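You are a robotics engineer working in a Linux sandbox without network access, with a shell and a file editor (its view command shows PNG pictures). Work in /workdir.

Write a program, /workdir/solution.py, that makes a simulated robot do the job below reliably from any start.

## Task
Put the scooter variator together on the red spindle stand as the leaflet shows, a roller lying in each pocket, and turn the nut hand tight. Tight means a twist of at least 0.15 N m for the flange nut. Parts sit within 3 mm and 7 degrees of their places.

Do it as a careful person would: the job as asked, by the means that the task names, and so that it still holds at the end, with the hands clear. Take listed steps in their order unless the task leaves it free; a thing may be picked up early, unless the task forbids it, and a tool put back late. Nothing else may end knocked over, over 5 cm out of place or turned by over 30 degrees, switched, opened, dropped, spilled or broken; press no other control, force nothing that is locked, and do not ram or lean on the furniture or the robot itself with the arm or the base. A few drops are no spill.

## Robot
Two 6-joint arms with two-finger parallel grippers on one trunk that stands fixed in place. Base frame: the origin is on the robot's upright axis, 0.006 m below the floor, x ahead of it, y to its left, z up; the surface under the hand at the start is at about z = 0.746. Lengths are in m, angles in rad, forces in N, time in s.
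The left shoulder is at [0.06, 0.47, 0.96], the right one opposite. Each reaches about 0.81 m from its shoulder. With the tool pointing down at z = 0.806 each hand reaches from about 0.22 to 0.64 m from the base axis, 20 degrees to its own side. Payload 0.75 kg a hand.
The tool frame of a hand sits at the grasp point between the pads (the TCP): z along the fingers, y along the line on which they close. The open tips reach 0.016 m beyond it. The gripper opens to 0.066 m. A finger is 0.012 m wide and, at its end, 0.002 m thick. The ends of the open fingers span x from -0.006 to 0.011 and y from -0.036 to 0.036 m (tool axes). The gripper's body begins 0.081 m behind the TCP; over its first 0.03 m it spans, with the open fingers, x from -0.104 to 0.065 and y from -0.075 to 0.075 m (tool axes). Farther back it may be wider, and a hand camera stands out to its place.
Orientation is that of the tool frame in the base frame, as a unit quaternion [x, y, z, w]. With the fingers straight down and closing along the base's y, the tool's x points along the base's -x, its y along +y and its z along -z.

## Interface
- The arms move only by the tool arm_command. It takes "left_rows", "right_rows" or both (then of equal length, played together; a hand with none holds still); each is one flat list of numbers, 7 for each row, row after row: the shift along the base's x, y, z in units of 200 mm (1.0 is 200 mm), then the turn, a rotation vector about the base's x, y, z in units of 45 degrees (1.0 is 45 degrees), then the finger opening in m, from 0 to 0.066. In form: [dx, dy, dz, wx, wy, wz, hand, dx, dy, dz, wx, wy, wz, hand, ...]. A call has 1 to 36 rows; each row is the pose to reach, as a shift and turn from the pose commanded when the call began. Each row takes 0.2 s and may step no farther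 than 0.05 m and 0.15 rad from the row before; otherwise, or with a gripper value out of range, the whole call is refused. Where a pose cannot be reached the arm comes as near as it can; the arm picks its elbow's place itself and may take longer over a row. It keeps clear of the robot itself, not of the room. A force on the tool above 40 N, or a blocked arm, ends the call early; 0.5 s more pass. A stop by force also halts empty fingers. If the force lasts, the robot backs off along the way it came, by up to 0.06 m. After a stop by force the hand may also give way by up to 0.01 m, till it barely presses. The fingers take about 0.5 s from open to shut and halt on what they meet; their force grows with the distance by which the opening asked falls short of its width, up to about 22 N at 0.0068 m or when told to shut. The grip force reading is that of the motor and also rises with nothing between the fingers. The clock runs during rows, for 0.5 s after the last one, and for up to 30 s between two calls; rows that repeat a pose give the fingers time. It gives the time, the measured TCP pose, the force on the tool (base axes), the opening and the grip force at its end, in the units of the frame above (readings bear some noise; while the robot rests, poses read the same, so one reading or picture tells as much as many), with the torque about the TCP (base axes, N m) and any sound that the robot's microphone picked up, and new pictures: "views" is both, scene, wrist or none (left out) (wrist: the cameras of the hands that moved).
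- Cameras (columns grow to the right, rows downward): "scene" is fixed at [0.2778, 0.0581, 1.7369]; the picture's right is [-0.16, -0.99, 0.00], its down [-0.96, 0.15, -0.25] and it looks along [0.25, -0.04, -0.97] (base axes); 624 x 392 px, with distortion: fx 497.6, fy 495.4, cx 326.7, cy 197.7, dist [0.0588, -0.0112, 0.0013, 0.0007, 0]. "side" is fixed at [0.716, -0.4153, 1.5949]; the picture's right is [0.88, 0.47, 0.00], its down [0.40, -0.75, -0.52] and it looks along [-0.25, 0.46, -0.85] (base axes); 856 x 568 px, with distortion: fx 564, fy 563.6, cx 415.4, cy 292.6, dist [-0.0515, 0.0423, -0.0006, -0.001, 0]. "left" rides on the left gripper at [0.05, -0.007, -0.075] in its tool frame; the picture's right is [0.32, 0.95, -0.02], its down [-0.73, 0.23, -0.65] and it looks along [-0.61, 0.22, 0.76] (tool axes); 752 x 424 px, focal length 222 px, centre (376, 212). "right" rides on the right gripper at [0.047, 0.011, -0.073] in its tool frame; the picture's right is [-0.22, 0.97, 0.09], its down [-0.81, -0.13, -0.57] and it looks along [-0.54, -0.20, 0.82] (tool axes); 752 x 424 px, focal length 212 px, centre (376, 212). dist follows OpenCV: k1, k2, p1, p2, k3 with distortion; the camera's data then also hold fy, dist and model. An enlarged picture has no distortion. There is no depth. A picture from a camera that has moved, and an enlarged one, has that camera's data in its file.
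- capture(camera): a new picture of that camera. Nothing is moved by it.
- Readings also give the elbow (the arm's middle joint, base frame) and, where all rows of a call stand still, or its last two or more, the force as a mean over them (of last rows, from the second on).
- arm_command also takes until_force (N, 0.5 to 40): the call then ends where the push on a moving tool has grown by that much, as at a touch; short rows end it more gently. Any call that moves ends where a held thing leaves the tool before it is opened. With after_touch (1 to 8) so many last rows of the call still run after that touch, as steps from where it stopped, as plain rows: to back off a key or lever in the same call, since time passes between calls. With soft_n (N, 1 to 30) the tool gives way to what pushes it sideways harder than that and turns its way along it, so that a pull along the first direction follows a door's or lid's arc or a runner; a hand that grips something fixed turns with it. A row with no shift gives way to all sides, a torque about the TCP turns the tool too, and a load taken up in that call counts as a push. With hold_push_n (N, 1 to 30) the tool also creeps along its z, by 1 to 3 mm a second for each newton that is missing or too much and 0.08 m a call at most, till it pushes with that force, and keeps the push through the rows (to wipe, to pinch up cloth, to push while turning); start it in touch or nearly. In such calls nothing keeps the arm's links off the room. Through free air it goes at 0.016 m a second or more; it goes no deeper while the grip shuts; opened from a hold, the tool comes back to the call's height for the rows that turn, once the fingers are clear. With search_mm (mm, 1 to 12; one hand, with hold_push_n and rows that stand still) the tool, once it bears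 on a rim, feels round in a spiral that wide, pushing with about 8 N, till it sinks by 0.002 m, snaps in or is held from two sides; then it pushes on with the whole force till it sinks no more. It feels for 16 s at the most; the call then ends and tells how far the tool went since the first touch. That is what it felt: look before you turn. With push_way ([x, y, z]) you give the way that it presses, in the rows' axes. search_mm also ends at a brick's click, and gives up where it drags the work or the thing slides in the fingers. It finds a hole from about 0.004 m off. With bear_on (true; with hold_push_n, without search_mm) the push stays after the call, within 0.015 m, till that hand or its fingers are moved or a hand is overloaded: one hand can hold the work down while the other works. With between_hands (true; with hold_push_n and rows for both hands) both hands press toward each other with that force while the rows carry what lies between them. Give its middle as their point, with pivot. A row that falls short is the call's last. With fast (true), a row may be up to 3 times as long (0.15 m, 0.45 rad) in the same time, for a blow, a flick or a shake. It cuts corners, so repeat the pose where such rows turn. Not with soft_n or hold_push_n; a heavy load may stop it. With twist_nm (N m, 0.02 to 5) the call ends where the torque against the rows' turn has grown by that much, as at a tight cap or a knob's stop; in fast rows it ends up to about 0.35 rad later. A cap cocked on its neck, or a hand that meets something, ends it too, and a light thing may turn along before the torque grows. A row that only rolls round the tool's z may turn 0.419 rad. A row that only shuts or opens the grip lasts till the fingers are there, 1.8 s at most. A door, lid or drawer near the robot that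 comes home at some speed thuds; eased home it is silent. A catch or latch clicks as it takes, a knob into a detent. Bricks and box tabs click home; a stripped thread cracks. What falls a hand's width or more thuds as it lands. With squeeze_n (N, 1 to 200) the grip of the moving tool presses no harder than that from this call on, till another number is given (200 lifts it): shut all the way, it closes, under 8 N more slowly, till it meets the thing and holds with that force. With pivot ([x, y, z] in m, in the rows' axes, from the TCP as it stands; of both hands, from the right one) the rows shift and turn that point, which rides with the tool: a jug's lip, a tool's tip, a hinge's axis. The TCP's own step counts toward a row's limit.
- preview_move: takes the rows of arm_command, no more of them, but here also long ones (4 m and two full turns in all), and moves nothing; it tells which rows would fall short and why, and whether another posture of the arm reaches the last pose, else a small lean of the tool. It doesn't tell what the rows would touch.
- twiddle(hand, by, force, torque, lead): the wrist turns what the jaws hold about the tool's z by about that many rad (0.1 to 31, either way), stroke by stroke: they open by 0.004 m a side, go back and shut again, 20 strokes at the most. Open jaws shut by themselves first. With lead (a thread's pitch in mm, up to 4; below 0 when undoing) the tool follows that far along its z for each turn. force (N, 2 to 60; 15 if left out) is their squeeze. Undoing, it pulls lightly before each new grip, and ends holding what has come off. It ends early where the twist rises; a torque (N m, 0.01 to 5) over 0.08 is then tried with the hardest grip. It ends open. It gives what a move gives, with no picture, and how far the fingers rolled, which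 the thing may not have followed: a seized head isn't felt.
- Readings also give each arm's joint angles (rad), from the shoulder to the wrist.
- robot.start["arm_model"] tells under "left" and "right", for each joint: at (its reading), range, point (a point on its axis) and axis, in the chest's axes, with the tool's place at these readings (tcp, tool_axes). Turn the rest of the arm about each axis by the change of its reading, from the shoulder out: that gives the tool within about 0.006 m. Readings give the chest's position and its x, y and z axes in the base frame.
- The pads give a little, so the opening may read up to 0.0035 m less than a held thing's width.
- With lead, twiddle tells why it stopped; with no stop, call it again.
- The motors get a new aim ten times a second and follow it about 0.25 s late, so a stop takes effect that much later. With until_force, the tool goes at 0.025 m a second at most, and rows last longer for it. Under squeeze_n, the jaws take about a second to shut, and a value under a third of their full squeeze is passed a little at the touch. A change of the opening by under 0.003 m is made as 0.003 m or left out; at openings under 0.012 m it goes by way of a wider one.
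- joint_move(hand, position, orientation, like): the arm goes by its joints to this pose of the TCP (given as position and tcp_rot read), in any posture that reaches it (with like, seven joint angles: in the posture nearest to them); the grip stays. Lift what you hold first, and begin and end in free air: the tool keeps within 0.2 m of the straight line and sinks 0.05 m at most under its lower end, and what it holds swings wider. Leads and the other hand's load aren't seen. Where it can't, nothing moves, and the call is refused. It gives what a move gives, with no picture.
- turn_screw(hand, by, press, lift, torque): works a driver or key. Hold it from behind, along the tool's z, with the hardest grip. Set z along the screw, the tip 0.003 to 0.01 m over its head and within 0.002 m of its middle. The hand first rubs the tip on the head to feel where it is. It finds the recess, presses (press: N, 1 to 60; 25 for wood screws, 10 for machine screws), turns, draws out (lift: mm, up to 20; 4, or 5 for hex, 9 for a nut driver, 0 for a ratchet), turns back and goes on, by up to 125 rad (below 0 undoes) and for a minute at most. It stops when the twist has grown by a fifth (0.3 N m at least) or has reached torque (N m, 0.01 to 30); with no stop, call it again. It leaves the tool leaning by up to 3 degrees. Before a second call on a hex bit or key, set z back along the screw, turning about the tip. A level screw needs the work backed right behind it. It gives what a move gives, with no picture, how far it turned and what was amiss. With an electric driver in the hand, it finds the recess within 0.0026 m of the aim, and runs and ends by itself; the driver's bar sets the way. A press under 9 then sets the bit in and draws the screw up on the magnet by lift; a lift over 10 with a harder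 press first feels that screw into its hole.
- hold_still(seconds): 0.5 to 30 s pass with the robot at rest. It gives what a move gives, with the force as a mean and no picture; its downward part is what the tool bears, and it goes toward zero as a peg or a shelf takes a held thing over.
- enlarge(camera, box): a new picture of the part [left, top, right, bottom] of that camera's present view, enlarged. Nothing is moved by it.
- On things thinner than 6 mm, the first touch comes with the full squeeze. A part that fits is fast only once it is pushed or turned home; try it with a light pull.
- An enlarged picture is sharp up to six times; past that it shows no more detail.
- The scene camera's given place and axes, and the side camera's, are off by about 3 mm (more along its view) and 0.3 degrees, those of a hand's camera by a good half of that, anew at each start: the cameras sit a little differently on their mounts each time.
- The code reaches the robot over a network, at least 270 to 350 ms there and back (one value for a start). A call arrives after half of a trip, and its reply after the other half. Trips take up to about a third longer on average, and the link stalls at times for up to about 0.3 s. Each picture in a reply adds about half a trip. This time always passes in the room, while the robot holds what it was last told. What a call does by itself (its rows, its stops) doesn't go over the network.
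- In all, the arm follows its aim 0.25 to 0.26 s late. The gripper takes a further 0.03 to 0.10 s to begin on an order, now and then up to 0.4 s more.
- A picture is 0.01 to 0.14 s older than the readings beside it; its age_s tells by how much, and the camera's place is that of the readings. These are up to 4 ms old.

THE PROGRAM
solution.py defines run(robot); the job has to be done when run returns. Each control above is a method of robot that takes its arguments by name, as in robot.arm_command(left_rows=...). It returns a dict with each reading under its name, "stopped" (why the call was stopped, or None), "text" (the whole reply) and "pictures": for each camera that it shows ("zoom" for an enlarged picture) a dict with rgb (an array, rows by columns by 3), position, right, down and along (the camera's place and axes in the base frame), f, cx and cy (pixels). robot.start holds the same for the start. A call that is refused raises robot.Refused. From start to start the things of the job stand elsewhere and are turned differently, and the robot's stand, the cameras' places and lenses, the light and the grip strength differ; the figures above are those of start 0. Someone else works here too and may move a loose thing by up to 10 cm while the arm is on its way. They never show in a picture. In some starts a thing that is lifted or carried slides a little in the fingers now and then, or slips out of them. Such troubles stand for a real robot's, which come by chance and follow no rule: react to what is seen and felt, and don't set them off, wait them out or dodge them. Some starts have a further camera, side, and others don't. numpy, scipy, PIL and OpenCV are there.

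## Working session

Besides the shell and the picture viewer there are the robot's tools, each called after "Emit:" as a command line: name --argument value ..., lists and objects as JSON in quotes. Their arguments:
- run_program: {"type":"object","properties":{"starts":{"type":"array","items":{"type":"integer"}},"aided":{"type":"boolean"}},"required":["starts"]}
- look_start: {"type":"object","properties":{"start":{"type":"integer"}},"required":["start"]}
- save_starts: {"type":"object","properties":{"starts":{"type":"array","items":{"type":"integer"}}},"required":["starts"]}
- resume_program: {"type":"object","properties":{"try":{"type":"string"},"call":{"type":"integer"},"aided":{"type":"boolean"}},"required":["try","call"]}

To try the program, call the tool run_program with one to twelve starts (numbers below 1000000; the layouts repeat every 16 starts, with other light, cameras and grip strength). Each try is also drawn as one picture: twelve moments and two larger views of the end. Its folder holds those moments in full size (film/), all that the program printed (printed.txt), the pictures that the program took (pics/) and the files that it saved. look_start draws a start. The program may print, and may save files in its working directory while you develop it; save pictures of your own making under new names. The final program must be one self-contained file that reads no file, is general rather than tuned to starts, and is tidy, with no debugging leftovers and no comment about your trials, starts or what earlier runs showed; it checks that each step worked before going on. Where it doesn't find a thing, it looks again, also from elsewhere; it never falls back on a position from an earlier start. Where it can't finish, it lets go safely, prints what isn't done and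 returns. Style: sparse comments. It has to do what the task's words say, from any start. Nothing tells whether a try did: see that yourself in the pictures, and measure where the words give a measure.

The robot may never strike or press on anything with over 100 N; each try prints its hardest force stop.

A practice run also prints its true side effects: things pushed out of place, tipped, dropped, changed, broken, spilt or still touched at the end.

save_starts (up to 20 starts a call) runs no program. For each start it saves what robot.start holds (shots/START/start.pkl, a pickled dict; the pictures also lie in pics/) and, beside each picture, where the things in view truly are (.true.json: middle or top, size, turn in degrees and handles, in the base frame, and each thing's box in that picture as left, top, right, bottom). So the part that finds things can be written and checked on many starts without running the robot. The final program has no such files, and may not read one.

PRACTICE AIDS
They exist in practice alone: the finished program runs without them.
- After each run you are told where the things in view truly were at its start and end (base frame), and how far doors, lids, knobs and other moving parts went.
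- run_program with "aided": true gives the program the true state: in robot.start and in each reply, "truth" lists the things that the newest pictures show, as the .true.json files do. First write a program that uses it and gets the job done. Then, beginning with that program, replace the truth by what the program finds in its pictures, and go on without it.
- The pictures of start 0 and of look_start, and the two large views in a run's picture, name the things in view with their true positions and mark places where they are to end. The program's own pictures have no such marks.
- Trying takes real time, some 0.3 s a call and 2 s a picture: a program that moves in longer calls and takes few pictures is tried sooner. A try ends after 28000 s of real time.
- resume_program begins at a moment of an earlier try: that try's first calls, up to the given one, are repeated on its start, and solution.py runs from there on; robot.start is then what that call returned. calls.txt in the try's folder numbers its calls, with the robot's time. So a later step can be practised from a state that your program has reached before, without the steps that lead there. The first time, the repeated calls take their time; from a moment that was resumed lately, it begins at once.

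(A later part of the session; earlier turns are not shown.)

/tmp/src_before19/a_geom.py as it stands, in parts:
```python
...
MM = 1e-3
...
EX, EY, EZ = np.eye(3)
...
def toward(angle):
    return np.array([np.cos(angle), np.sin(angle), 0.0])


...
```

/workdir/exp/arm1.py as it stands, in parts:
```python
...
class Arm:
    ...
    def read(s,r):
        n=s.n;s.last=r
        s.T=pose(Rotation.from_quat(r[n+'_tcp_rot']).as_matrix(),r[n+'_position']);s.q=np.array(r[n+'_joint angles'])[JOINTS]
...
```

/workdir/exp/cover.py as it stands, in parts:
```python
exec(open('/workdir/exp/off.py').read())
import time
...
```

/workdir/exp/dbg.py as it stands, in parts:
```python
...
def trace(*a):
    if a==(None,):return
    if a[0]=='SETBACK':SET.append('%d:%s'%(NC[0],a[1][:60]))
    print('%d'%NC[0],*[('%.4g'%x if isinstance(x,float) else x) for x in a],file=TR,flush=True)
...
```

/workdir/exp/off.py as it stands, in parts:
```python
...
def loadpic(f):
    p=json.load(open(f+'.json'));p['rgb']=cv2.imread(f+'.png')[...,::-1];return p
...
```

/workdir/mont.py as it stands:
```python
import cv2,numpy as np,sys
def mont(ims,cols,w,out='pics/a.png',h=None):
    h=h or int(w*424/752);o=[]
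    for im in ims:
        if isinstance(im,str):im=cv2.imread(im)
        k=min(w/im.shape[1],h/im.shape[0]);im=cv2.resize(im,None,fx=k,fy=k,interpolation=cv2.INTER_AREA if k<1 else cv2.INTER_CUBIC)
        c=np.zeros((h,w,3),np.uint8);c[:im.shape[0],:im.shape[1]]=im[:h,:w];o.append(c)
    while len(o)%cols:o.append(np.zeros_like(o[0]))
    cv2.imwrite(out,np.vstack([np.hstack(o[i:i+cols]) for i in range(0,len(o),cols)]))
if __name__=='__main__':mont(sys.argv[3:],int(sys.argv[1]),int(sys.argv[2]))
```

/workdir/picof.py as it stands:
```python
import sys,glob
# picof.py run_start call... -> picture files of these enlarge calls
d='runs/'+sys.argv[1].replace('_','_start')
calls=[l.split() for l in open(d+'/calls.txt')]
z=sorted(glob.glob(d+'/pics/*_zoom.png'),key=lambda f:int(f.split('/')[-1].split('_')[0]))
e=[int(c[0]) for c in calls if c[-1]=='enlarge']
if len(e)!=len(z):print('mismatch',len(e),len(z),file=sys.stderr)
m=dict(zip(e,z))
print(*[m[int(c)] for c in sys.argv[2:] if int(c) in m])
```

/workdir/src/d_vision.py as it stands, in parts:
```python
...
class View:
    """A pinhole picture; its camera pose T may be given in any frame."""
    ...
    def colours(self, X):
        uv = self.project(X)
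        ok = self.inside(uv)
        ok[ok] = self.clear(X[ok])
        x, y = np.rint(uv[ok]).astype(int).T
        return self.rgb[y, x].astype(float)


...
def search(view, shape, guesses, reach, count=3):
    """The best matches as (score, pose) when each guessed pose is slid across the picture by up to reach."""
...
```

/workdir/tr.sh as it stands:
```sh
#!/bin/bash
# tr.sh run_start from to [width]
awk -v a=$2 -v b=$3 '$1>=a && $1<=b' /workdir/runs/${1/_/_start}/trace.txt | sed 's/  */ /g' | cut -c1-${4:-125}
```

Emit:
run_program --starts '[14,15,2,112,113,116,117,118,119,120,122,125]'

```text
start 14: the program ran to its end; ended at 1486 s after 772 calls; force stops 0; side effects: none; picture: runs/019_start14/film.png
truly, at the start (base frame, m): spindle stand middle [0.493, 0.07, 0.784], turned 158.0 degrees; drive boss middle [0.692, 0.318, 0.754], turned 87.0 degrees; sliding sheave middle [0.447, 0.404, 0.764], turned 25.0 degrees; blue roller middle [0.431, -0.093, 0.756], turned -97.0 degrees; blue roller middle [0.424, -0.152, 0.756], turned -97.0 degrees; blue roller middle [0.48, -0.099, 0.756], turned -97.0 degrees; blue roller middle [0.473, -0.158, 0.756], turned -97.0 degrees; blue roller middle [0.529, -0.105, 0.756], turned -97.0 degrees; blue roller middle [0.522, -0.164, 0.756], turned -97.0 degrees; ramp plate middle [0.584, 0.304, 0.755], turned 95.0 degrees; slide piece middle [0.463, -0.28, 0.742], turned 47.0 degrees; slide piece middle [0.577, -0.241, 0.745], turned 102.0 degrees; slide piece middle [0.384, -0.116, 0.755], turned -147.0 degrees; spacer middle [0.582, 0.374, 0.752], turned 156.0 degrees; flange nut middle [0.625, 0.371, 0.753], turned -83.0 degrees; roller board middle [0.472, -0.168, 0.743], turned -97.0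 degrees
truly, at the end (base frame, m): spindle stand middle [0.33, 0.003, 0.784], turned 156.0 degrees; drive boss middle [0.33, 0.003, 0.779], turned 41.0 degrees; sliding sheave middle [0.33, 0.003, 0.785], turned -30.0 degrees; blue roller middle [0.352, 0.016, 0.783], turned -150.0 degrees; blue roller middle [0.309, -0.009, 0.783], turned -150.0 degrees; blue roller middle [0.33, 0.028, 0.783], turned -90.0 degrees; blue roller middle [0.33, -0.021, 0.783], turned -90.0 degrees; blue roller middle [0.352, -0.009, 0.783], turned 150.0 degrees; blue roller middle [0.308, 0.015, 0.783], turned 150.0 degrees; ramp plate middle [0.33, 0.003, 0.801], turned 89.0 degrees; slide piece middle [0.369, 0.003, 0.795], turned 0.0 degrees; slide piece middle [0.311, 0.037, 0.795], turned 122.0 degrees; slide piece middle [0.31, -0.03, 0.795], turned -120.0 degrees; spacer middle [0.33, 0.003, 0.813], turned 105.0 degrees; flange nut middle [0.33, 0.003, 0.823], turned 148.0 degrees; yellow cloth middle [0.391, -0.454, 0.76], its own corners [[0.477, -0.52, 0.744], [0.462, -0.442, 0.739], [0.448, -0.359, 0.738], [0.306, -0.523, 0.738]], 24% lying open
The variator is together and its nut is tight.
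calls 772 sim 1486 real 2955 cpu 245 1 setbacks

start 15: the program ran to its end; ended at 1831 s after 890 calls; force stops 0; side effects: none; picture: runs/019_start15/film.png
truly, at the start (base frame, m): spindle stand middle [0.532, 0.127, 0.782], turned -56.0 degrees; drive boss middle [0.403, 0.271, 0.752], turned -103.0 degrees; sliding sheave middle [0.397, 0.412, 0.768], turned -91.0 degrees; blue roller middle [0.458, -0.059, 0.754], turned -75.0 degrees; blue roller middle [0.473, -0.115, 0.754], turned -75.0 degrees; blue roller middle [0.505, -0.046, 0.754], turned -75.0 degrees; blue roller middle [0.52, -0.103, 0.754], turned -75.0 degrees; blue roller middle [0.553, -0.033, 0.754], turned -75.0 degrees; blue roller middle [0.568, -0.09, 0.754], turned 105.0 degrees; ramp plate middle [0.536, 0.422, 0.753], turned -153.0 degrees; slide piece middle [0.668, -0.156, 0.744], turned 35.0 degrees; slide piece middle [0.58, -0.131, 0.753], turned -75.0 degrees; slide piece middle [0.479, -0.151, 0.753], turned -13.0 degrees; spacer middle [0.547, 0.3, 0.749], turned -164.0 degrees; flange nut middle [0.64, 0.35, 0.75], turned 37.0 degrees; roller board middle [0.523, -0.112, 0.741], turned -75.0 degrees
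truly, at the end (base frame, m): spindle stand middle [0.33, 0.005, 0.782], turned -30.0 degrees; drive boss middle [0.33, 0.005, 0.777], turned -134.0 degrees; sliding sheave middle [0.33, 0.006, 0.783], turned -150.0 degrees; blue roller middle [0.351, 0.018, 0.781], turned -150.0 degrees; blue roller middle [0.33, -0.019, 0.781], turned -90.0 degrees; blue roller middle [0.33, 0.03, 0.781], turned -90.0 degrees; blue roller middle [0.309, -0.007, 0.781], turned -150.0 degrees; blue roller middle [0.309, 0.018, 0.781], turned -30.0 degrees; blue roller middle [0.352, -0.007, 0.781], turned 150.0 degrees; ramp plate middle [0.33, 0.005, 0.798], turned -151.0 degrees; slide piece middle [0.369, 0.005, 0.793], turned -1.0 degrees; slide piece middle [0.311, -0.028, 0.793], turned -120.0 degrees; slide piece middle [0.311, 0.039, 0.793], turned 119.0 degrees; spacer middle [0.33, 0.005, 0.811], turned 154.0 degrees; flange nut middle [0.33, 0.005, 0.821], turned -81.0 degrees; yellow cloth middle [0.509, -0.405, 0.758], its own corners [[0.607, -0.452, 0.743], [0.575, -0.377, 0.737], [0.546, -0.301, 0.736], [0.44, -0.489, 0.736]], 24% lying open
The variator is together and its nut is tight.
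calls 890 sim 1831 real 3446 cpu 309 0 setbacks

start 2: the program ran to its end; ended at 2256 s after 1040 calls; force stops 0; side effects: none; picture: runs/019_start2/film.png
truly, at the start (base frame, m): spindle stand middle [0.487, 0.023, 0.785], turned -85.0 degrees; drive boss middle [0.519, 0.186, 0.767], turned -87.0 degrees; sliding sheave middle [0.448, 0.314, 0.773], turned -58.0 degrees; blue roller middle [0.456, -0.087, 0.757], turned -92.0 degrees; blue roller middle [0.43, -0.188, 0.757], turned 72.0 degrees; blue roller middle [0.513, -0.14, 0.757], turned 92.0 degrees; blue roller middle [0.514, -0.171, 0.757], turned 83.0 degrees; blue roller middle [0.55, -0.105, 0.757], turned 76.0 degrees; blue roller middle [0.553, -0.193, 0.757], turned 80.0 degrees; ramp plate middle [0.645, 0.316, 0.757], turned 122.0 degrees; slide piece middle [0.532, -0.281, 0.756], turned 35.0 degrees; slide piece middle [0.507, -0.288, 0.756], turned 35.0 degrees; slide piece middle [0.538, -0.242, 0.756], turned 48.0 degrees; spacer middle [0.606, 0.127, 0.749], turned -35.0 degrees; flange nut middle [0.637, 0.234, 0.755], turned 53.0 degrees; roller board middle [0.498, -0.194, 0.745], turned -100.0 degrees
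truly, at the end (base frame, m): spindle stand middle [0.311, -0.003, 0.785], turned -92.0 degrees; drive boss middle [0.312, -0.003, 0.781], turned -121.0 degrees; sliding sheave middle [0.312, -0.003, 0.787], turned -97.0 degrees; blue roller middle [0.315, 0.021, 0.785], turned -97.0 degrees; blue roller middle [0.309, -0.028, 0.785], turned 83.0 degrees; blue roller middle [0.335, 0.007, 0.785], turned 23.0 degrees; blue roller middle [0.292, 0.011, 0.785], turned 143.0 degrees; blue roller middle [0.289, -0.013, 0.785], turned 23.0 degrees; blue roller middle [0.332, -0.018, 0.785], turned 143.0 degrees; ramp plate middle [0.311, -0.002, 0.803], turned 23.0 degrees; slide piece middle [0.327, -0.039, 0.797], turned -67.0 degrees; slide piece middle [0.273, 0.001, 0.797], turned 174.0 degrees; slide piece middle [0.335, 0.028, 0.797], turned 53.0 degrees; spacer middle [0.244, 0.147, 0.743], turned -77.0 degrees; flange nut middle [0.637, 0.234, 0.755], turned 53.0 degrees; yellow cloth middle [0.417, -0.501, 0.762], its own corners [[0.506, -0.563, 0.747], [0.487, -0.484, 0.741], [0.47, -0.404, 0.74], [0.336, -0.574, 0.74]], 24% lying open
Stopped, because the grip missed the spacer. Not done: spacer, nut.
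calls 1040 sim 2256 real 3471 cpu 292 14 setbacks

start 112: the program ran to its end; ended at 2758 s after 1263 calls; force stops 0; side effects: none; picture: runs/019_start112/film.png
truly, at the start (base frame, m): spindle stand middle [0.554, -0.003, 0.791], turned 8.0 degrees; drive boss middle [0.444, 0.138, 0.773], turned -46.0 degrees; sliding sheave middle [0.422, 0.268, 0.776], turned 57.0 degrees; blue roller middle [0.458, -0.163, 0.764], turned 92.0 degrees; blue roller middle [0.472, -0.254, 0.764], turned -107.0 degrees; blue roller middle [0.516, -0.163, 0.764], turned -102.0 degrees; blue roller middle [0.524, -0.216, 0.764], turned 99.0 degrees; blue roller middle [0.585, -0.164, 0.764], turned 91.0 degrees; blue roller middle [0.578, -0.218, 0.764], turned 70.0 degrees; ramp plate middle [0.658, 0.276, 0.76], turned 92.0 degrees; slide piece middle [0.576, -0.279, 0.763], turned 116.0 degrees; slide piece middle [0.435, -0.24, 0.763], turned -12.0 degrees; slide piece middle [0.504, -0.299, 0.763], turned 100.0 degrees; spacer middle [0.65, 0.152, 0.76], turned 145.0 degrees; flange nut middle [0.508, 0.1, 0.761], turned 154.0 degrees; sheave board middle [0.547, 0.188, 0.751], turned -90.0 degrees
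truly, at the end (base frame, m): spindle stand middle [0.32, 0.004, 0.791], turned 15.0 degrees; drive boss middle [0.321, 0.004, 0.787], turned -76.0 degrees; sliding sheave middle [0.321, 0.004, 0.793], turned 18.0 degrees; blue roller middle [0.326, 0.028, 0.791], turned 78.0 degrees; blue roller middle [0.303, 0.021, 0.791], turned -42.0 degrees; blue roller middle [0.315, -0.019, 0.791], turned -102.0 degrees; blue roller middle [0.344, 0.012, 0.791], turned 18.0 degrees; blue roller middle [0.298, -0.003, 0.791], turned 18.0 degrees; blue roller middle [0.339, -0.012, 0.791], turned 138.0 degrees; ramp plate middle [0.265, 0.217, 0.753], turned 29.0 degrees; slide piece middle [0.576, -0.279, 0.763], turned 116.0 degrees; slide piece middle [0.435, -0.24, 0.763], turned -12.0 degrees; slide piece middle [0.504, -0.299, 0.763], turned 100.0 degrees; spacer middle [0.65, 0.152, 0.76], turned 145.0 degrees; flange nut middle [0.508, 0.1, 0.761], turned 154.0 degrees; yellow cloth middle [0.435, -0.547, 0.769], its own corners [[0.524, -0.609, 0.753], [0.505, -0.53, 0.748], [0.488, -0.45, 0.746], [0.354, -0.62, 0.747]], 24% lying open
Stopped, because the cap on calls is reached. Not done: plate, piece, spacer, nut.
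calls 1263 sim 2757 real 4234 cpu 684 11 setbacks

start 113: the program ran to its end; ended at 2021 s after 1208 calls; force stops 0; side effects: none; picture: runs/019_start113/film.png
truly, at the start (base frame, m): spindle stand middle [0.502, 0.022, 0.781], turned -9.0 degrees; drive boss middle [0.585, 0.181, 0.762], turned -77.0 degrees; sliding sheave middle [0.41, 0.323, 0.763], turned 12.0 degrees; blue roller middle [0.421, -0.147, 0.754], turned -96.0 degrees; blue roller middle [0.412, -0.201, 0.754], turned -91.0 degrees; blue roller middle [0.495, -0.189, 0.754], turned -114.0 degrees; blue roller middle [0.468, -0.214, 0.754], turned -110.0 degrees; blue roller middle [0.536, -0.183, 0.754], turned -101.0 degrees; blue roller middle [0.5, -0.233, 0.754], turned 91.0 degrees; ramp plate middle [0.577, 0.303, 0.752], turned 129.0 degrees; slide piece middle [0.446, -0.318, 0.753], turned -35.0 degrees; slide piece middle [0.514, -0.331, 0.753], turned 10.0 degrees; slide piece middle [0.522, -0.15, 0.753], turned 126.0 degrees; spacer middle [0.429, 0.226, 0.749], turned -5.0 degrees; flange nut middle [0.494, 0.211, 0.75], turned -77.0 degrees; roller board middle [0.471, -0.247, 0.741], turned -101.0 degrees
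truly, at the end (base frame, m): spindle stand middle [0.311, -0.006, 0.781], turned -7.0 degrees; drive boss middle [0.311, -0.006, 0.776], turned -98.0 degrees; sliding sheave middle [0.311, -0.006, 0.782], turned 65.0 degrees; blue roller middle [0.286, -0.008, 0.78], turned -175.0 degrees; blue roller middle [0.297, 0.014, 0.78], turned 125.0 degrees; blue roller middle [0.321, 0.016, 0.78], turned 65.0 degrees; blue roller middle [0.335, -0.004, 0.78], turned -175.0 degrees; blue roller middle [0.3, -0.028, 0.78], turned -115.0 degrees; blue roller middle [0.5, -0.233, 0.754], turned 91.0 degrees; ramp plate middle [0.577, 0.303, 0.752], turned 129.0 degrees; slide piece middle [0.446, -0.318, 0.753], turned -35.0 degrees; slide piece middle [0.514, -0.331, 0.753], turned 10.0 degrees; slide piece middle [0.522, -0.15, 0.753], turned 126.0 degrees; spacer middle [0.429, 0.226, 0.749], turned -5.0 degrees; flange nut middle [0.494, 0.211, 0.75], turned -77.0 degrees; yellow cloth middle [0.377, -0.519, 0.758], its own corners [[0.464, -0.585, 0.743], [0.448, -0.506, 0.737], [0.435, -0.425, 0.736], [0.293, -0.588, 0.736]], 24% lying open
Stopped, because the grip missed the roller. Not done: roller, plate, piece, spacer, nut.
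calls 1208 sim 2021 real 3800 cpu 280 15 setbacks

start 116: the program ran to its end; ended at 2243 s after 1264 calls; force stops 0; side effects: none; picture: runs/019_start116/film.png
truly, at the start (base frame, m): spindle stand middle [0.462, -0.038, 0.79], turned -104.0 degrees; drive boss middle [0.519, 0.041, 0.756], turned 158.0 degrees; sliding sheave middle [0.43, 0.259, 0.769], turned 16.0 degrees; blue roller middle [0.458, -0.179, 0.764], turned -101.0 degrees; blue roller middle [0.438, -0.254, 0.764], turned -79.0 degrees; blue roller middle [0.478, -0.205, 0.764], turned -90.0 degrees; blue roller middle [0.474, -0.262, 0.764], turned -87.0 degrees; blue roller middle [0.542, -0.185, 0.764], turned -90.0 degrees; blue roller middle [0.53, -0.273, 0.764], turned -106.0 degrees; ramp plate middle [0.698, 0.215, 0.762], turned 90.0 degrees; slide piece middle [0.566, -0.268, 0.763], turned 102.0 degrees; slide piece middle [0.411, -0.209, 0.763], turned 118.0 degrees; slide piece middle [0.406, -0.259, 0.763], turned 7.0 degrees; spacer middle [0.488, 0.155, 0.76], turned -28.0 degrees; flange nut middle [0.465, 0.097, 0.761], turned 143.0 degrees; sheave board middle [0.564, 0.164, 0.751], turned -111.0 degrees
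truly, at the end (base frame, m): spindle stand middle [0.321, -0.006, 0.79], turned -111.0 degrees; drive boss middle [0.321, -0.006, 0.786], turned -40.0 degrees; sliding sheave middle [0.321, -0.006, 0.792], turned -29.0 degrees; blue roller middle [0.322, 0.018, 0.789], turned -90.0 degrees; blue roller middle [0.322, -0.03, 0.79], turned -90.0 degrees; blue roller middle [0.342, 0.006, 0.789], turned -149.0 degrees; blue roller middle [0.301, 0.006, 0.79], turned -29.0 degrees; blue roller middle [0.301, -0.018, 0.789], turned -149.0 degrees; blue roller middle [0.342, -0.018, 0.789], turned -29.0 degrees; ramp plate middle [0.321, -0.006, 0.807], turned 90.0 degrees; slide piece middle [0.359, -0.005, 0.801], turned -1.0 degrees; slide piece middle [0.303, -0.039, 0.801], turned -119.0 degrees; slide piece middle [0.302, 0.026, 0.801], turned 121.0 degrees; spacer middle [0.321, -0.006, 0.818], turned -43.0 degrees; flange nut middle [0.319, 0.228, 0.751], turned 165.0 degrees; yellow cloth middle [0.391, -0.566, 0.769], its own corners [[0.477, -0.632, 0.753], [0.462, -0.553, 0.747], [0.45, -0.472, 0.746], [0.307, -0.634, 0.747]], 24% lying open
Stopped, because the cap on calls is reached. Not done: nut.
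calls 1264 sim 2243 real 3895 cpu 321 9 setbacks

start 117: the program ran to its end; ended at 1685 s after 995 calls; force stops 0; side effects: none; picture: runs/019_start117/film.png
truly, at the start (base frame, m): spindle stand middle [0.543, 0.04, 0.79], turned 179.0 degrees; drive boss middle [0.599, 0.202, 0.771], turned -170.0 degrees; sliding sheave middle [0.467, 0.365, 0.77], turned 178.0 degrees; blue roller middle [0.449, -0.11, 0.762], turned -136.0 degrees; blue roller middle [0.434, -0.182, 0.763], turned -114.0 degrees; blue roller middle [0.482, -0.154, 0.762], turned 55.0 degrees; blue roller middle [0.467, -0.199, 0.762], turned 73.0 degrees; blue roller middle [0.537, -0.167, 0.762], turned 71.0 degrees; blue roller middle [0.532, -0.253, 0.762], turned 74.0 degrees; ramp plate middle [0.683, 0.316, 0.762], turned -146.0 degrees; slide piece middle [0.448, -0.242, 0.762], turned 88.0 degrees; slide piece middle [0.573, -0.197, 0.762], turned -127.0 degrees; slide piece middle [0.553, -0.284, 0.762], turned 50.0 degrees; spacer middle [0.618, 0.156, 0.759], turned 138.0 degrees; flange nut middle [0.548, 0.217, 0.76], turned 144.0 degrees; roller board middle [0.478, -0.213, 0.75], turned -114.0 degrees
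truly, at the end (base frame, m): spindle stand middle [0.312, -0.011, 0.79], turned -177.0 degrees; drive boss middle [0.312, -0.011, 0.786], turned 177.0 degrees; sliding sheave middle [0.311, -0.011, 0.791], turned 158.0 degrees; blue roller middle [0.331, 0.004, 0.789], turned -142.0 degrees; blue roller middle [0.289, -0.001, 0.789], turned -22.0 degrees; blue roller middle [0.292, -0.025, 0.789], turned 38.0 degrees; blue roller middle [0.309, 0.013, 0.789], turned 98.0 degrees; blue roller middle [0.314, -0.035, 0.789], turned -83.0 degrees; blue roller middle [0.532, -0.254, 0.763], turned 74.0 degrees; ramp plate middle [0.683, 0.316, 0.762], turned -146.0 degrees; slide piece middle [0.447, -0.242, 0.762], turned 89.0 degrees; slide piece middle [0.572, -0.198, 0.762], turned -127.0 degrees; slide piece middle [0.553, -0.285, 0.762], turned 50.0 degrees; spacer middle [0.618, 0.156, 0.759], turned 138.0 degrees; flange nut middle [0.548, 0.216, 0.76], turned 144.0 degrees; yellow cloth middle [0.411, -0.495, 0.767], its own corners [[0.497, -0.561, 0.752], [0.482, -0.482, 0.746], [0.469, -0.401, 0.745], [0.326, -0.563, 0.745]], 24% lying open
Stopped, because the roller is not where it was. Not done: roller, plate, piece, spacer, nut.
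calls 995 sim 1685 real 3128 cpu 351 20 setbacks

start 118: the program ran to its end; ended at 154 s after 98 calls; force stops 0; side effects: none; picture: runs/019_start118/film.png
truly, at the start (base frame, m): spindle stand middle [0.53, -0.048, 0.791], turned 96.0 degrees; drive boss middle [0.645, 0.033, 0.772], turned -63.0 degrees; sliding sheave middle [0.505, 0.244, 0.777], turned 108.0 degrees; blue roller middle [0.46, -0.238, 0.764], turned 101.0 degrees; blue roller middle [0.461, -0.297, 0.764], turned 99.0 degrees; blue roller middle [0.5, -0.242, 0.764], turned 91.0 degrees; blue roller middle [0.501, -0.29, 0.764], turned 97.0 degrees; blue roller middle [0.585, -0.247, 0.764], turned 93.0 degrees; blue roller middle [0.555, -0.312, 0.764], turned 106.0 degrees; ramp plate middle [0.718, 0.216, 0.762], turned 175.0 degrees; slide piece middle [0.431, -0.302, 0.763], turned 123.0 degrees; slide piece middle [0.641, -0.269, 0.753], turned 23.0 degrees; slide piece middle [0.513, -0.404, 0.763], turned -32.0 degrees; spacer middle [0.609, 0.241, 0.76], turned -151.0 degrees; flange nut middle [0.631, 0.101, 0.761], turned 112.0 degrees; roller board middle [0.522, -0.322, 0.752], turned -89.0 degrees
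truly, at the end (base frame, m): spindle stand middle [0.53, -0.048, 0.791], turned 96.0 degrees; drive boss middle [0.645, 0.033, 0.772], turned -63.0 degrees; sliding sheave middle [0.505, 0.244, 0.777], turned 108.0 degrees; blue roller middle [0.46, -0.238, 0.764], turned 101.0 degrees; blue roller middle [0.461, -0.297, 0.764], turned 99.0 degrees; blue roller middle [0.5, -0.242, 0.764], turned 91.0 degrees; blue roller middle [0.501, -0.29, 0.764], turned 97.0 degrees; blue roller middle [0.585, -0.247, 0.764], turned 93.0 degrees; blue roller middle [0.555, -0.312, 0.764], turned 106.0 degrees; ramp plate middle [0.718, 0.216, 0.762], turned 175.0 degrees; slide piece middle [0.431, -0.302, 0.763], turned 123.0 degrees; slide piece middle [0.641, -0.269, 0.753], turned 23.0 degrees; slide piece middle [0.513, -0.404, 0.763], turned -32.0 degrees; spacer middle [0.609, 0.241, 0.76], turned -151.0 degrees; flange nut middle [0.631, 0.101, 0.761], turned 112.0 degrees; roller board middle [0.522, -0.322, 0.752], turned -89.0 degrees
Stopped, because the stand is nowhere to be seen. Not done: boss, sheave, roller, plate, piece, spacer, nut.
calls 98 sim 154 real 163 cpu 6 4 setbacks

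start 119: the program ran to its end; ended at 1933 s after 981 calls; force stops 0; side effects: none; picture: runs/019_start119/film.png
truly, at the start (base frame, m): spindle stand middle [0.492, 0.101, 0.787], turned 122.0 degrees; drive boss middle [0.507, 0.369, 0.767], turned 63.0 degrees; sliding sheave middle [0.367, 0.389, 0.767], turned 58.0 degrees; blue roller middle [0.474, -0.046, 0.759], turned 94.0 degrees; blue roller middle [0.467, -0.102, 0.759], turned 79.0 degrees; blue roller middle [0.495, -0.078, 0.759], turned 86.0 degrees; blue roller middle [0.513, -0.119, 0.759], turned 94.0 degrees; blue roller middle [0.556, -0.04, 0.759], turned 102.0 degrees; blue roller middle [0.554, -0.095, 0.759], turned 102.0 degrees; ramp plate middle [0.626, 0.407, 0.757], turned -87.0 degrees; slide piece middle [0.517, -0.21, 0.758], turned 113.0 degrees; slide piece middle [0.491, -0.164, 0.758], turned 99.0 degrees; slide piece middle [0.468, -0.237, 0.748], turned -167.0 degrees; spacer middle [0.557, 0.325, 0.755], turned 57.0 degrees; flange nut middle [0.492, 0.287, 0.756], turned 151.0 degrees; roller board middle [0.514, -0.128, 0.747], turned -86.0 degrees
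truly, at the end (base frame, m): spindle stand middle [0.341, 0.015, 0.787], turned 126.0 degrees; drive boss middle [0.341, 0.014, 0.782], turned 33.0 degrees; sliding sheave middle [0.341, 0.014, 0.788], turned 42.0 degrees; blue roller middle [0.323, -0.002, 0.786], turned 42.0 degrees; blue roller middle [0.359, 0.031, 0.786], turned -138.0 degrees; blue roller middle [0.346, -0.01, 0.786], turned 102.0 degrees; blue roller middle [0.364, 0.006, 0.786], turned -18.0 degrees; blue roller middle [0.318, 0.022, 0.786], turned -18.0 degrees; blue roller middle [0.336, 0.038, 0.786], turned 102.0 degrees; ramp plate middle [0.341, 0.014, 0.803], turned 161.0 degrees; slide piece middle [0.353, 0.051, 0.798], turned 72.0 degrees; slide piece middle [0.303, 0.007, 0.798], turned -168.0 degrees; slide piece middle [0.366, -0.015, 0.798], turned -48.0 degrees; spacer middle [0.341, 0.014, 0.815], turned 9.0 degrees; flange nut middle [0.341, 0.015, 0.825], turned 23.0 degrees; yellow cloth middle [0.481, -0.43, 0.764], its own corners [[0.578, -0.479, 0.748], [0.548, -0.404, 0.743], [0.521, -0.327, 0.741], [0.41, -0.512, 0.742]], 24% lying open
The variator is together and its nut is tight.
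calls 981 sim 1932 real 3667 cpu 389 15 setbacks

start 120: the program ran to its end; ended at 2195 s after 1264 calls; force stops 0; side effects: none; picture: runs/019_start120/film.png
truly, at the start (base frame, m): spindle stand middle [0.501, 0.046, 0.782], turned 2.0 degrees; drive boss middle [0.482, 0.164, 0.762], turned -121.0 degrees; sliding sheave middle [0.443, 0.29, 0.768], turned 100.0 degrees; blue roller middle [0.432, -0.11, 0.754], turned -106.0 degrees; blue roller middle [0.43, -0.157, 0.754], turned 105.0 degrees; blue roller middle [0.481, -0.114, 0.754], turned 73.0 degrees; blue roller middle [0.442, -0.188, 0.754], turned 73.0 degrees; blue roller middle [0.512, -0.126, 0.755], turned 86.0 degrees; blue roller middle [0.52, -0.169, 0.754], turned 88.0 degrees; ramp plate middle [0.611, 0.345, 0.752], turned -97.0 degrees; slide piece middle [0.472, -0.263, 0.753], turned -143.0 degrees; slide piece middle [0.421, -0.24, 0.753], turned -164.0 degrees; slide piece middle [0.525, -0.23, 0.753], turned 19.0 degrees; spacer middle [0.549, 0.244, 0.749], turned -123.0 degrees; flange nut middle [0.547, 0.204, 0.75], turned -80.0 degrees; sheave board middle [0.531, 0.245, 0.74], turned -78.0 degrees
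truly, at the end (base frame, m): 
Stopped, because the cap on calls is reached. Not done: roller, plate, piece, spacer, nut.
calls 1264 sim 2194 real 3690 cpu 333 13 setbacks

start 122: the program ran to its end; ended at 1543 s after 765 calls; force stops 0; side effects: none; picture: runs/019_start122/film.png
truly, at the start (base frame, m): spindle stand middle [0.539, 0.017, 0.786], turned -84.0 degrees; drive boss middle [0.569, 0.146, 0.766], turned 126.0 degrees; sliding sheave middle [0.446, 0.359, 0.764], turned -123.0 degrees; blue roller middle [0.461, -0.154, 0.759], turned -93.0 degrees; blue roller middle [0.442, -0.188, 0.759], turned -83.0 degrees; blue roller middle [0.491, -0.132, 0.759], turned -83.0 degrees; blue roller middle [0.495, -0.179, 0.759], turned -90.0 degrees; blue roller middle [0.549, -0.135, 0.759], turned -104.0 degrees; blue roller middle [0.531, -0.209, 0.759], turned -87.0 degrees; ramp plate middle [0.653, 0.341, 0.753], turned 136.0 degrees; slide piece middle [0.555, -0.299, 0.758], turned -35.0 degrees; slide piece middle [0.431, -0.281, 0.758], turned -144.0 degrees; slide piece middle [0.439, -0.227, 0.758], turned 92.0 degrees; spacer middle [0.583, 0.224, 0.753], turned 132.0 degrees; flange nut middle [0.641, 0.174, 0.755], turned 74.0 degrees; roller board middle [0.507, -0.205, 0.746], turned -95.0 degrees
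truly, at the end (base frame, m): spindle stand middle [0.3, -0.006, 0.786], turned -74.0 degrees; drive boss middle [0.3, -0.006, 0.782], turned 94.0 degrees; sliding sheave middle [0.3, -0.006, 0.788], turned -148.0 degrees; blue roller middle [0.3, 0.018, 0.785], turned -88.0 degrees; blue roller middle [0.322, -0.018, 0.786], turned -28.0 degrees; blue roller middle [0.321, 0.006, 0.786], turned -148.0 degrees; blue roller middle [0.301, -0.031, 0.785], turned -88.0 degrees; blue roller middle [0.279, -0.02, 0.785], turned -148.0 degrees; blue roller middle [0.279, 0.006, 0.785], turned -28.0 degrees; ramp plate middle [0.3, -0.006, 0.803], turned 90.0 degrees; slide piece middle [0.339, -0.006, 0.798], turned 1.0 degrees; slide piece middle [0.282, -0.04, 0.798], turned -119.0 degrees; slide piece middle [0.28, 0.027, 0.798], turned 121.0 degrees; spacer middle [0.3, -0.006, 0.815], turned 102.0 degrees; flange nut middle [0.3, -0.006, 0.825], turned -25.0 degrees; roller board middle [0.507, -0.205, 0.746], turned -95.0 degrees
The variator is together and its nut is tight.
calls 765 sim 1543 real 2865 cpu 207 3 setbacks

start 125: the program ran to its end; ended at 1581 s after 752 calls; force stops 0; side effects: none; picture: runs/019_start125/film.png
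truly, at the start (base frame, m): spindle stand middle [0.489, -0.088, 0.783], turned -55.0 degrees; drive boss middle [0.56, 0.122, 0.762], turned 76.0 degrees; sliding sheave middle [0.412, 0.183, 0.768], turned -153.0 degrees; blue roller middle [0.433, -0.246, 0.754], turned 88.0 degrees; blue roller middle [0.439, -0.294, 0.754], turned 94.0 degrees; blue roller middle [0.469, -0.242, 0.754], turned 111.0 degrees; blue roller middle [0.472, -0.297, 0.754], turned 92.0 degrees; blue roller middle [0.524, -0.234, 0.754], turned 82.0 degrees; blue roller middle [0.531, -0.284, 0.754], turned -90.0 degrees; ramp plate middle [0.561, 0.239, 0.753], turned -150.0 degrees; slide piece middle [0.507, -0.323, 0.753], turned -21.0 degrees; slide piece middle [0.407, -0.381, 0.753], turned 117.0 degrees; slide piece middle [0.408, -0.296, 0.753], turned -5.0 degrees; spacer middle [0.415, 0.052, 0.749], turned 118.0 degrees; flange nut middle [0.609, 0.081, 0.751], turned -44.0 degrees; roller board middle [0.493, -0.301, 0.741], turned -86.0 degrees
truly, at the end (base frame, m): spindle stand middle [0.318, 0.002, 0.783], turned -72.0 degrees; drive boss middle [0.318, 0.002, 0.778], turned 55.0 degrees; sliding sheave middle [0.318, 0.002, 0.784], turned -152.0 degrees; blue roller middle [0.34, 0.014, 0.782], turned 28.0 degrees; blue roller middle [0.318, -0.023, 0.782], turned 88.0 degrees; blue roller middle [0.319, 0.027, 0.782], turned 88.0 degrees; blue roller middle [0.34, -0.011, 0.782], turned -32.0 degrees; blue roller middle [0.296, -0.01, 0.782], turned 28.0 degrees; blue roller middle [0.297, 0.015, 0.782], turned 149.0 degrees; ramp plate middle [0.318, 0.002, 0.8], turned -153.0 degrees; slide piece middle [0.358, 0.0, 0.794], turned -2.0 degrees; slide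 piece middle [0.297, -0.031, 0.794], turned -122.0 degrees; slide piece middle [0.3, 0.037, 0.794], turned 118.0 degrees; spacer middle [0.318, 0.002, 0.812], turned 104.0 degrees; flange nut middle [0.318, 0.002, 0.822], turned 0.0 degrees; roller board middle [0.494, -0.301, 0.741], turned -86.0 degrees
The variator is together and its nut is tight.
calls 752 sim 1581 real 3224 cpu 322 0 setbacks
```

```bash
cd /workdir; cat > sb.sh <<'E'
#!/bin/bash
for d in /workdir/runs/$1_start*; do echo -n "${d##*start}: "; grep SETBACK $d/trace.txt | sed -e 's/ SETBACK /:/' -e 's/stopped in row [0-9]* ([a-z]* hand): //' -e 's/; the commanded.*//' -e 's/the //g' -e 's/ is not where it was/ gone/' -e 's/ does not sit in its place/ unseated/' -e 's/held thing left tool/SLIP/' -e 's/grip missed/missed/' -e 's/ does not go in/ stuck/' | cut -c1-40 | tr '\n' ',' ; echo; done
E
chmod +x sb.sh; ./sb.sh 019
```

```text
112: 307:SLIP,477:roller gone,505:missed roller,535:missed roller,559:missed roller,730:plate gone,828:plate gone,927:plate gone,939:plate gone,1039:plate gone,1139:plate gone,
113: 392:roller unseated,444:missed roller,463:SLIP,568:roller stuck,661:roller stuck,756:roller stuck,852:roller gone,861:roller gone,873:roller gone,890:missed roller,965:roller unseated,1082:roller unseated,1091:roller gone,1183:roller unseated,1203:missed roller,
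116: 119:boss gone,235:roller gone,592:SLIP,633:spacer unseated,760:nut stuck,870:nut stuck,980:nut stuck,1087:nut stuck,1195:nut stuck,
117: 244:roller gone,261:SLIP,311:roller gone,426:roller unseated,436:roller gone,473:roller unseated,554:roller unseated,618:roller unseated,683:roller unseated,724:roller unseated,733:roller gone,754:missed roller,772:missed roller,790:missed roller,858:roller unseated,871:roller gone,896:missed roller,933:roller unseated,979:roller unseated,990:roller gone,
118: 22:stand is nowhere to be seen,47:stand is nowhere to be seen,71:stand is nowhere to be seen,95:stand is nowhere to be seen,
119: 273:roller gone,410:roller gone,445:roller gone,628:piece gone,640:piece gone,655:piece gone,671:piece gone,684:piece gone,699:piece gone,715:piece gone,728:piece gone,745:piece gone,761:piece gone,774:piece gone,789:piece gone,
120: 263:SLIP,306:roller gone,373:SLIP,462:missed roller,493:missed roller,611:roller stuck,777:roller stuck,890:roller stuck,996:roller stuck,1107:roller stuck,1127:roller gone,1229:roller stuck,1232:SLIP,
122: 266:roller gone,334:roller gone,607:spacer unseated,
125: 
14: 149:boss gone,
15: 
2: 619:spacer gone,644:missed spacer,677:missed spacer,710:missed spacer,743:missed spacer,776:missed spacer,809:missed spacer,842:missed spacer,875:missed spacer,907:missed spacer,939:missed spacer,971:missed spacer,1003:missed spacer,1035:missed spacer,
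```

```bash
cd /workdir && ./tr.sh 019_118 0 24; python3 mont.py 3 530 $(ls runs/019_start118/pics/*zoom.png | head -6)
```

```text
15 locate group 0.29 0.02 457 [ 814. -102. 752.5] d [-18.9 28.2 30.5] [ -0.6 -3. -40.4]
18 locate group 0.38 0.15 340 [1381.9 -293.6 757.1] d [-254. 145.6 35.1] [ 8.7 -2.2 16.4]
22 SETBACK the stand is nowhere to be seen
```

View /workdir/pics/a.png

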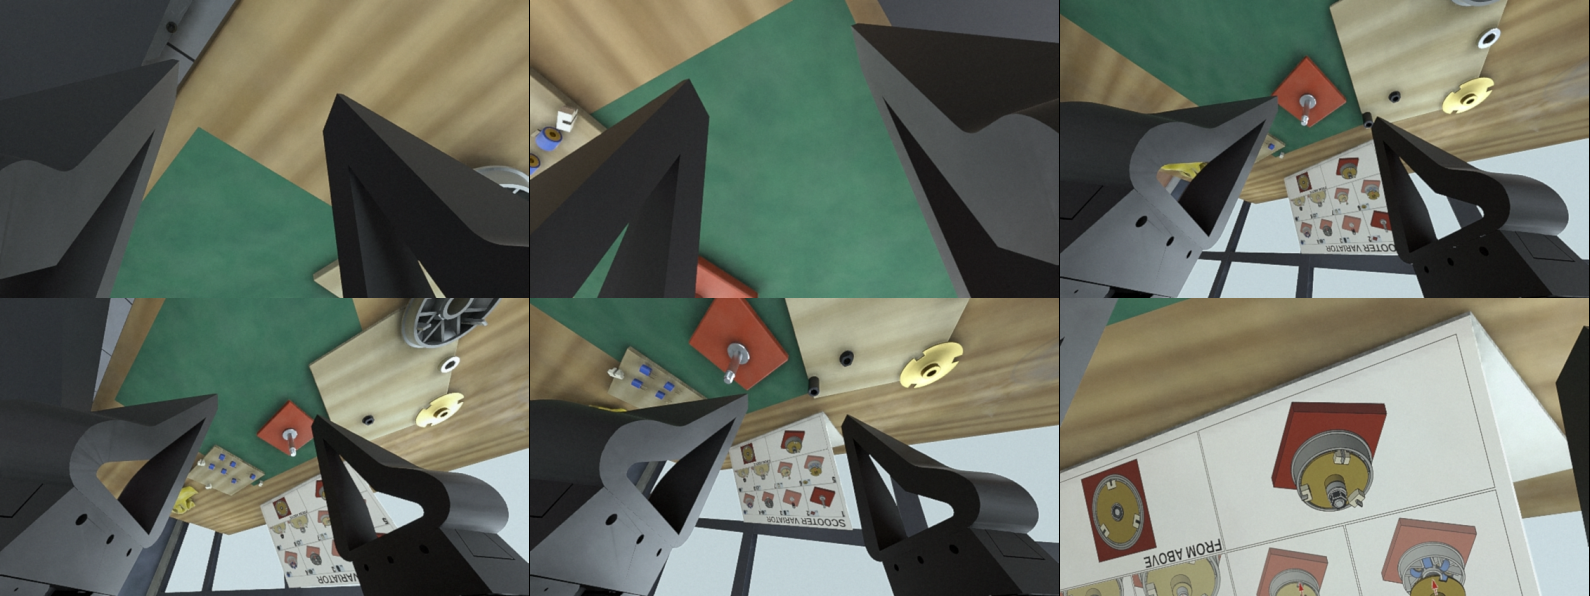

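```bash
cd /workdir && cat > exp/t3.py <<'E'
exec(open('/workdir/exp/off.py').read())
import re
# stand colour and wood colours in first wide picture of each run
for d in sorted(glob.glob('runs/01[89]_start*')):
    run=d[5:].replace('_start','_')
    calls=[l.split() for l in open(d+'/calls.txt')];e=[int(c[0]) for c in calls if c[-1]=='enlarge']
    z=sorted(glob.glob(d+'/pics/*_zoom.png'),key=lambda f:int(f.split('/')[-1].split('_')[0]))
    for f in z[:8]:
        p=loadpic(f[:-4])
        if p['f']<400:break
    v=View(p);m=re.search(r'locate group \S+ \S+ \d+ \[(.*?)\]',open(d+'/trace.txt').read())
    c=np.array([530,-48,745.]) if '118' in d else np.array(m.group(1).split(),float)
    X=c*MM+np.array([toward(a)*r+EZ*.015 for a in np.arange(0,6.28,.2) for r in(.035,.04,.045)])
    col=np.median(v.colours(X),0);r,g,b=col
    im=v.rgb.reshape(-1,3).astype(float);w=im[(im[:,0]>im[:,1])&(im[:,1]>im[:,2]*1.15)&(im[:,0]<1.6*im[:,1])&(im[:,0]>90)]
    print(run,col,'r/g %.2f hue %.2f'%((r-10)/g,(g-b)/(r-g)),'wood r/g',np.percentile((w[:,0]-10)/w[:,1],[50,99]),'hue',np.percentile((w[:,1]-w[:,2])/(w[:,0]-w[:,1]),[1,50]))
E
export OMP_NUM_THREADS=1 OPENBLAS_NUM_THREADS=1; python3 exp/t3.py
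```

```text
018_14 [160.   71.5  80. ] r/g 2.10 hue -0.10 wood r/g [1.16 1.38] hue [0.35 1.28]
018_15 [197.  69.  81.] r/g 2.71 hue -0.09 wood r/g [1.17 1.45] hue [0.29 0.94]
018_19 [202.  80.  70.] r/g 2.40 hue 0.08 wood r/g [1.11 1.47] hue [0.51 2.18]
018_2 [174.  68.  52.] r/g 2.41 hue 0.15 wood r/g [1.11 1.34] hue [0.42 1.38]
019_112 [175.   93.   80.5] r/g 1.77 hue 0.15 wood r/g [1.01 1.05] hue [1.87 3.  ]
019_113 [204.   85.   90.5] r/g 2.28 hue -0.05 wood r/g [1.15 1.22] hue [0.92 1.25]
019_116 [126.  61.  58.] r/g 1.90 hue 0.05 wood r/g [1.06 1.15] hue [0.64 1.28]
019_117 [183.  68.  56.] r/g 2.54 hue 0.10 wood r/g [1.11 1.17] hue [1.48 2.16]
019_118 [144.   73.5  56. ] r/g 1.82 hue 0.25 wood r/g [1.01 1.07] hue [1.62 2.86]
019_119 [138.  69.  66.] r/g 1.86 hue 0.04 wood r/g [1.02 1.25] hue [0.43 2.71]
019_120 [154.  67.  51.] r/g 2.15 hue 0.18 wood r/g [1.24 1.36] hue [0.35 0.52]
019_122 [163.  77.  61.] r/g 1.99 hue 0.19 wood r/g [1.08 1.22] hue [1.2  2.05]
019_125 [39.  32.  31.5] r/g 0.91 hue 0.07 wood r/g [1.15 1.21] hue [0.59 1.27]
019_14 [126.   70.5  61. ] r/g 1.65 hue 0.17 wood r/g [1.16 1.37] hue [0.36 1.28]
019_15 [194.  68.  81.] r/g 2.71 hue -0.10 wood r/g [1.17 1.45] hue [0.29 0.94]
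019_2 [174.5  65.   48. ] r/g 2.53 hue 0.16 wood r/g [1.11 1.39] hue [0.42 1.37]
```

```bash
cd /workdir && for x in 112_477 116_119 116_235 117_244 117_311 119_273 119_410 119_445 119_628 119_640 120_306 122_266 122_334 14_149 2_619; do s=${x%_*}; c=${x#*_}; echo "-- $s"; ./tr.sh 019_$s $((c-7)) $c 110 | grep -E 'recognise|locate (roller|boss|piece|spacer)|====='; done; python3 mont.py 4 400 $(for x in 112_477 116_119 116_235 117_244 117_311 119_273 119_410 119_445 119_628 119_640 120_306 122_266 122_334 14_149 2_619; do s=${x%_*}; c=${x#*_}; ls runs/019_start$s/o0${c}_*.jpg | tail -1; done)
```

```text
-- 112
474 recognise roller 0.60 0.40 114 [278.1 21.8 791.1] 63.58
474 recognise roller 0.62 0.21 141 [280.6 21.1 788.6] 90.06
474 ===== roller 1.2
477 recognise roller 0.48 0.34 172 [291.5 15.9 794.9] 89.79
-- 116
116 ===== boss 1.366
119 recognise boss 0.45 0.14 201 [521. 56.4 757.4] 89.81
-- 116
232 recognise roller 0.71 0.60 221 [ 455.5 -176.1 761.9] 90.2
235 locate roller 0.26 0.00 129 [ 444.4 -178.1 756.1] d [-11. -2. -5.8] [ 1.1 -4.5 5.5]
-- 117
242 recognise roller 0.57 0.26 202 [339.9 14. 801.1] 90.45
242 recognise roller 0.58 0.26 204 [339.6 13.7 802. ] 90.48
242 ===== roller 1.2
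244 recognise roller 0.58 0.03 206 [337.4 11.6 799.8] 90.38
-- 117
305 ===== roller 1.259
308 recognise roller 0.71 0.57 208 [ 479.6 -152.8 758.4] 90.04
311 locate roller 0.03 0.00 207 [ 486.7 -148.7 758.4] d [ 7.1 4.1 -0. ] [-0.2 -0.3 -0.1]
-- 119
267 ===== roller 1.252
270 recognise roller 0.65 0.53 225 [463.6 -98.5 754.2] 90.2
273 locate roller 0.27 0.00 201 [464. -96.6 765.8] d [ 0.4 2. 11.6] [-1.2 -5.9 1.6]
-- 119
407 ===== roller 1.376
410 recognise roller 0.00 0.00 0
-- 119
442 ===== roller 1.492
445 recognise roller 0.00 0.00 0
-- 119
623 locate piece 0.30 0.10 198 [346.2 50.7 800. ] d [-2.3 -1.7 2.2] [-7.7 -0.2 -3.5]
623 locate piece 0.77 0.62 117 [298.4 6.4 794.3] d [-0.4 -0.5 -3.5] [3.5 0.1 0.2]
624 locate piece 0.79 0.48 109 [298.4 6.6 789.7] d [-0.3 -0.3 1.6] [ 0.1 0.9 -0. ]
624 locate piece 0.72 0.50 157 [362.1 -12.9 791.3] d [-0.9 0.5 -6.5] [-0.9 -0.8 -0.1]
625 locate piece 0.79 0.66 153 [362.6 -12.7 789.8] d [-0.5 0.8 1.7] [-0.3 -0.2 0.3]
625 ===== piece 1.291
628 recognise piece 0.50 0.16 199 [ 519.4 -211.9 749. ] 24.93
-- 119
633 locate piece 0.76 0.41 109 [298.2 6.5 789.6] d [-0.3 -0.3 1.5] [ 0.1 0.8 -0.3]
633 locate piece 0.69 0.46 155 [362.1 -12.6 790.7] d [-0.7 0.9 -7. ] [ 0.4 -1. -0.1]
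634 locate piece 0.79 0.67 152 [362.4 -12.6 789.3] d [-0.4 0.8 1.2] [-0.2 0.2 0.4]
637 ===== piece 1.602
640 recognise piece 0.53 0.15 161 [ 519. -211.4 749.2] 23.58
-- 120
303 recognise roller 0.81 0.73 214 [ 290.2 -233.3 744.3] 89.89
306 locate roller 0.03 0.00 206 [ 296.3 -238.7 744.4] d [ 6.1 -5.4 0.1] [-1. 0.9 -3.9]
-- 122
260 ===== roller 1.411
263 recognise roller 0.74 0.61 212 [ 444.2 -195.7 756.4] 90.22
266 locate roller 0.15 0.00 206 [ 453.3 -188.7 760.1] d [9.2 7.1 3.8] [ 0.5 -4.8 -3.2]
-- 122
331 ===== roller 1.445
334 recognise roller 0.00 0.00 0
-- 14
146 recognise boss 0.84 0.78 265 [687.5 319.7 735.2] 0.2513
149 locate boss 0.03 0.00 265 [691.4 314. 731. ] d [ 3.9 -5.7 -4.1] [-0.3 3.7 0. ]
-- 2
616 recognise spacer 0.77 0.65 244 [316.2 186.6 738. ] 0.1148
619 locate spacer 0.00 0.00 229 [306.2 184.1 732.6] d [-10. -2.5 -5.4] [0. 0. 0.]
```

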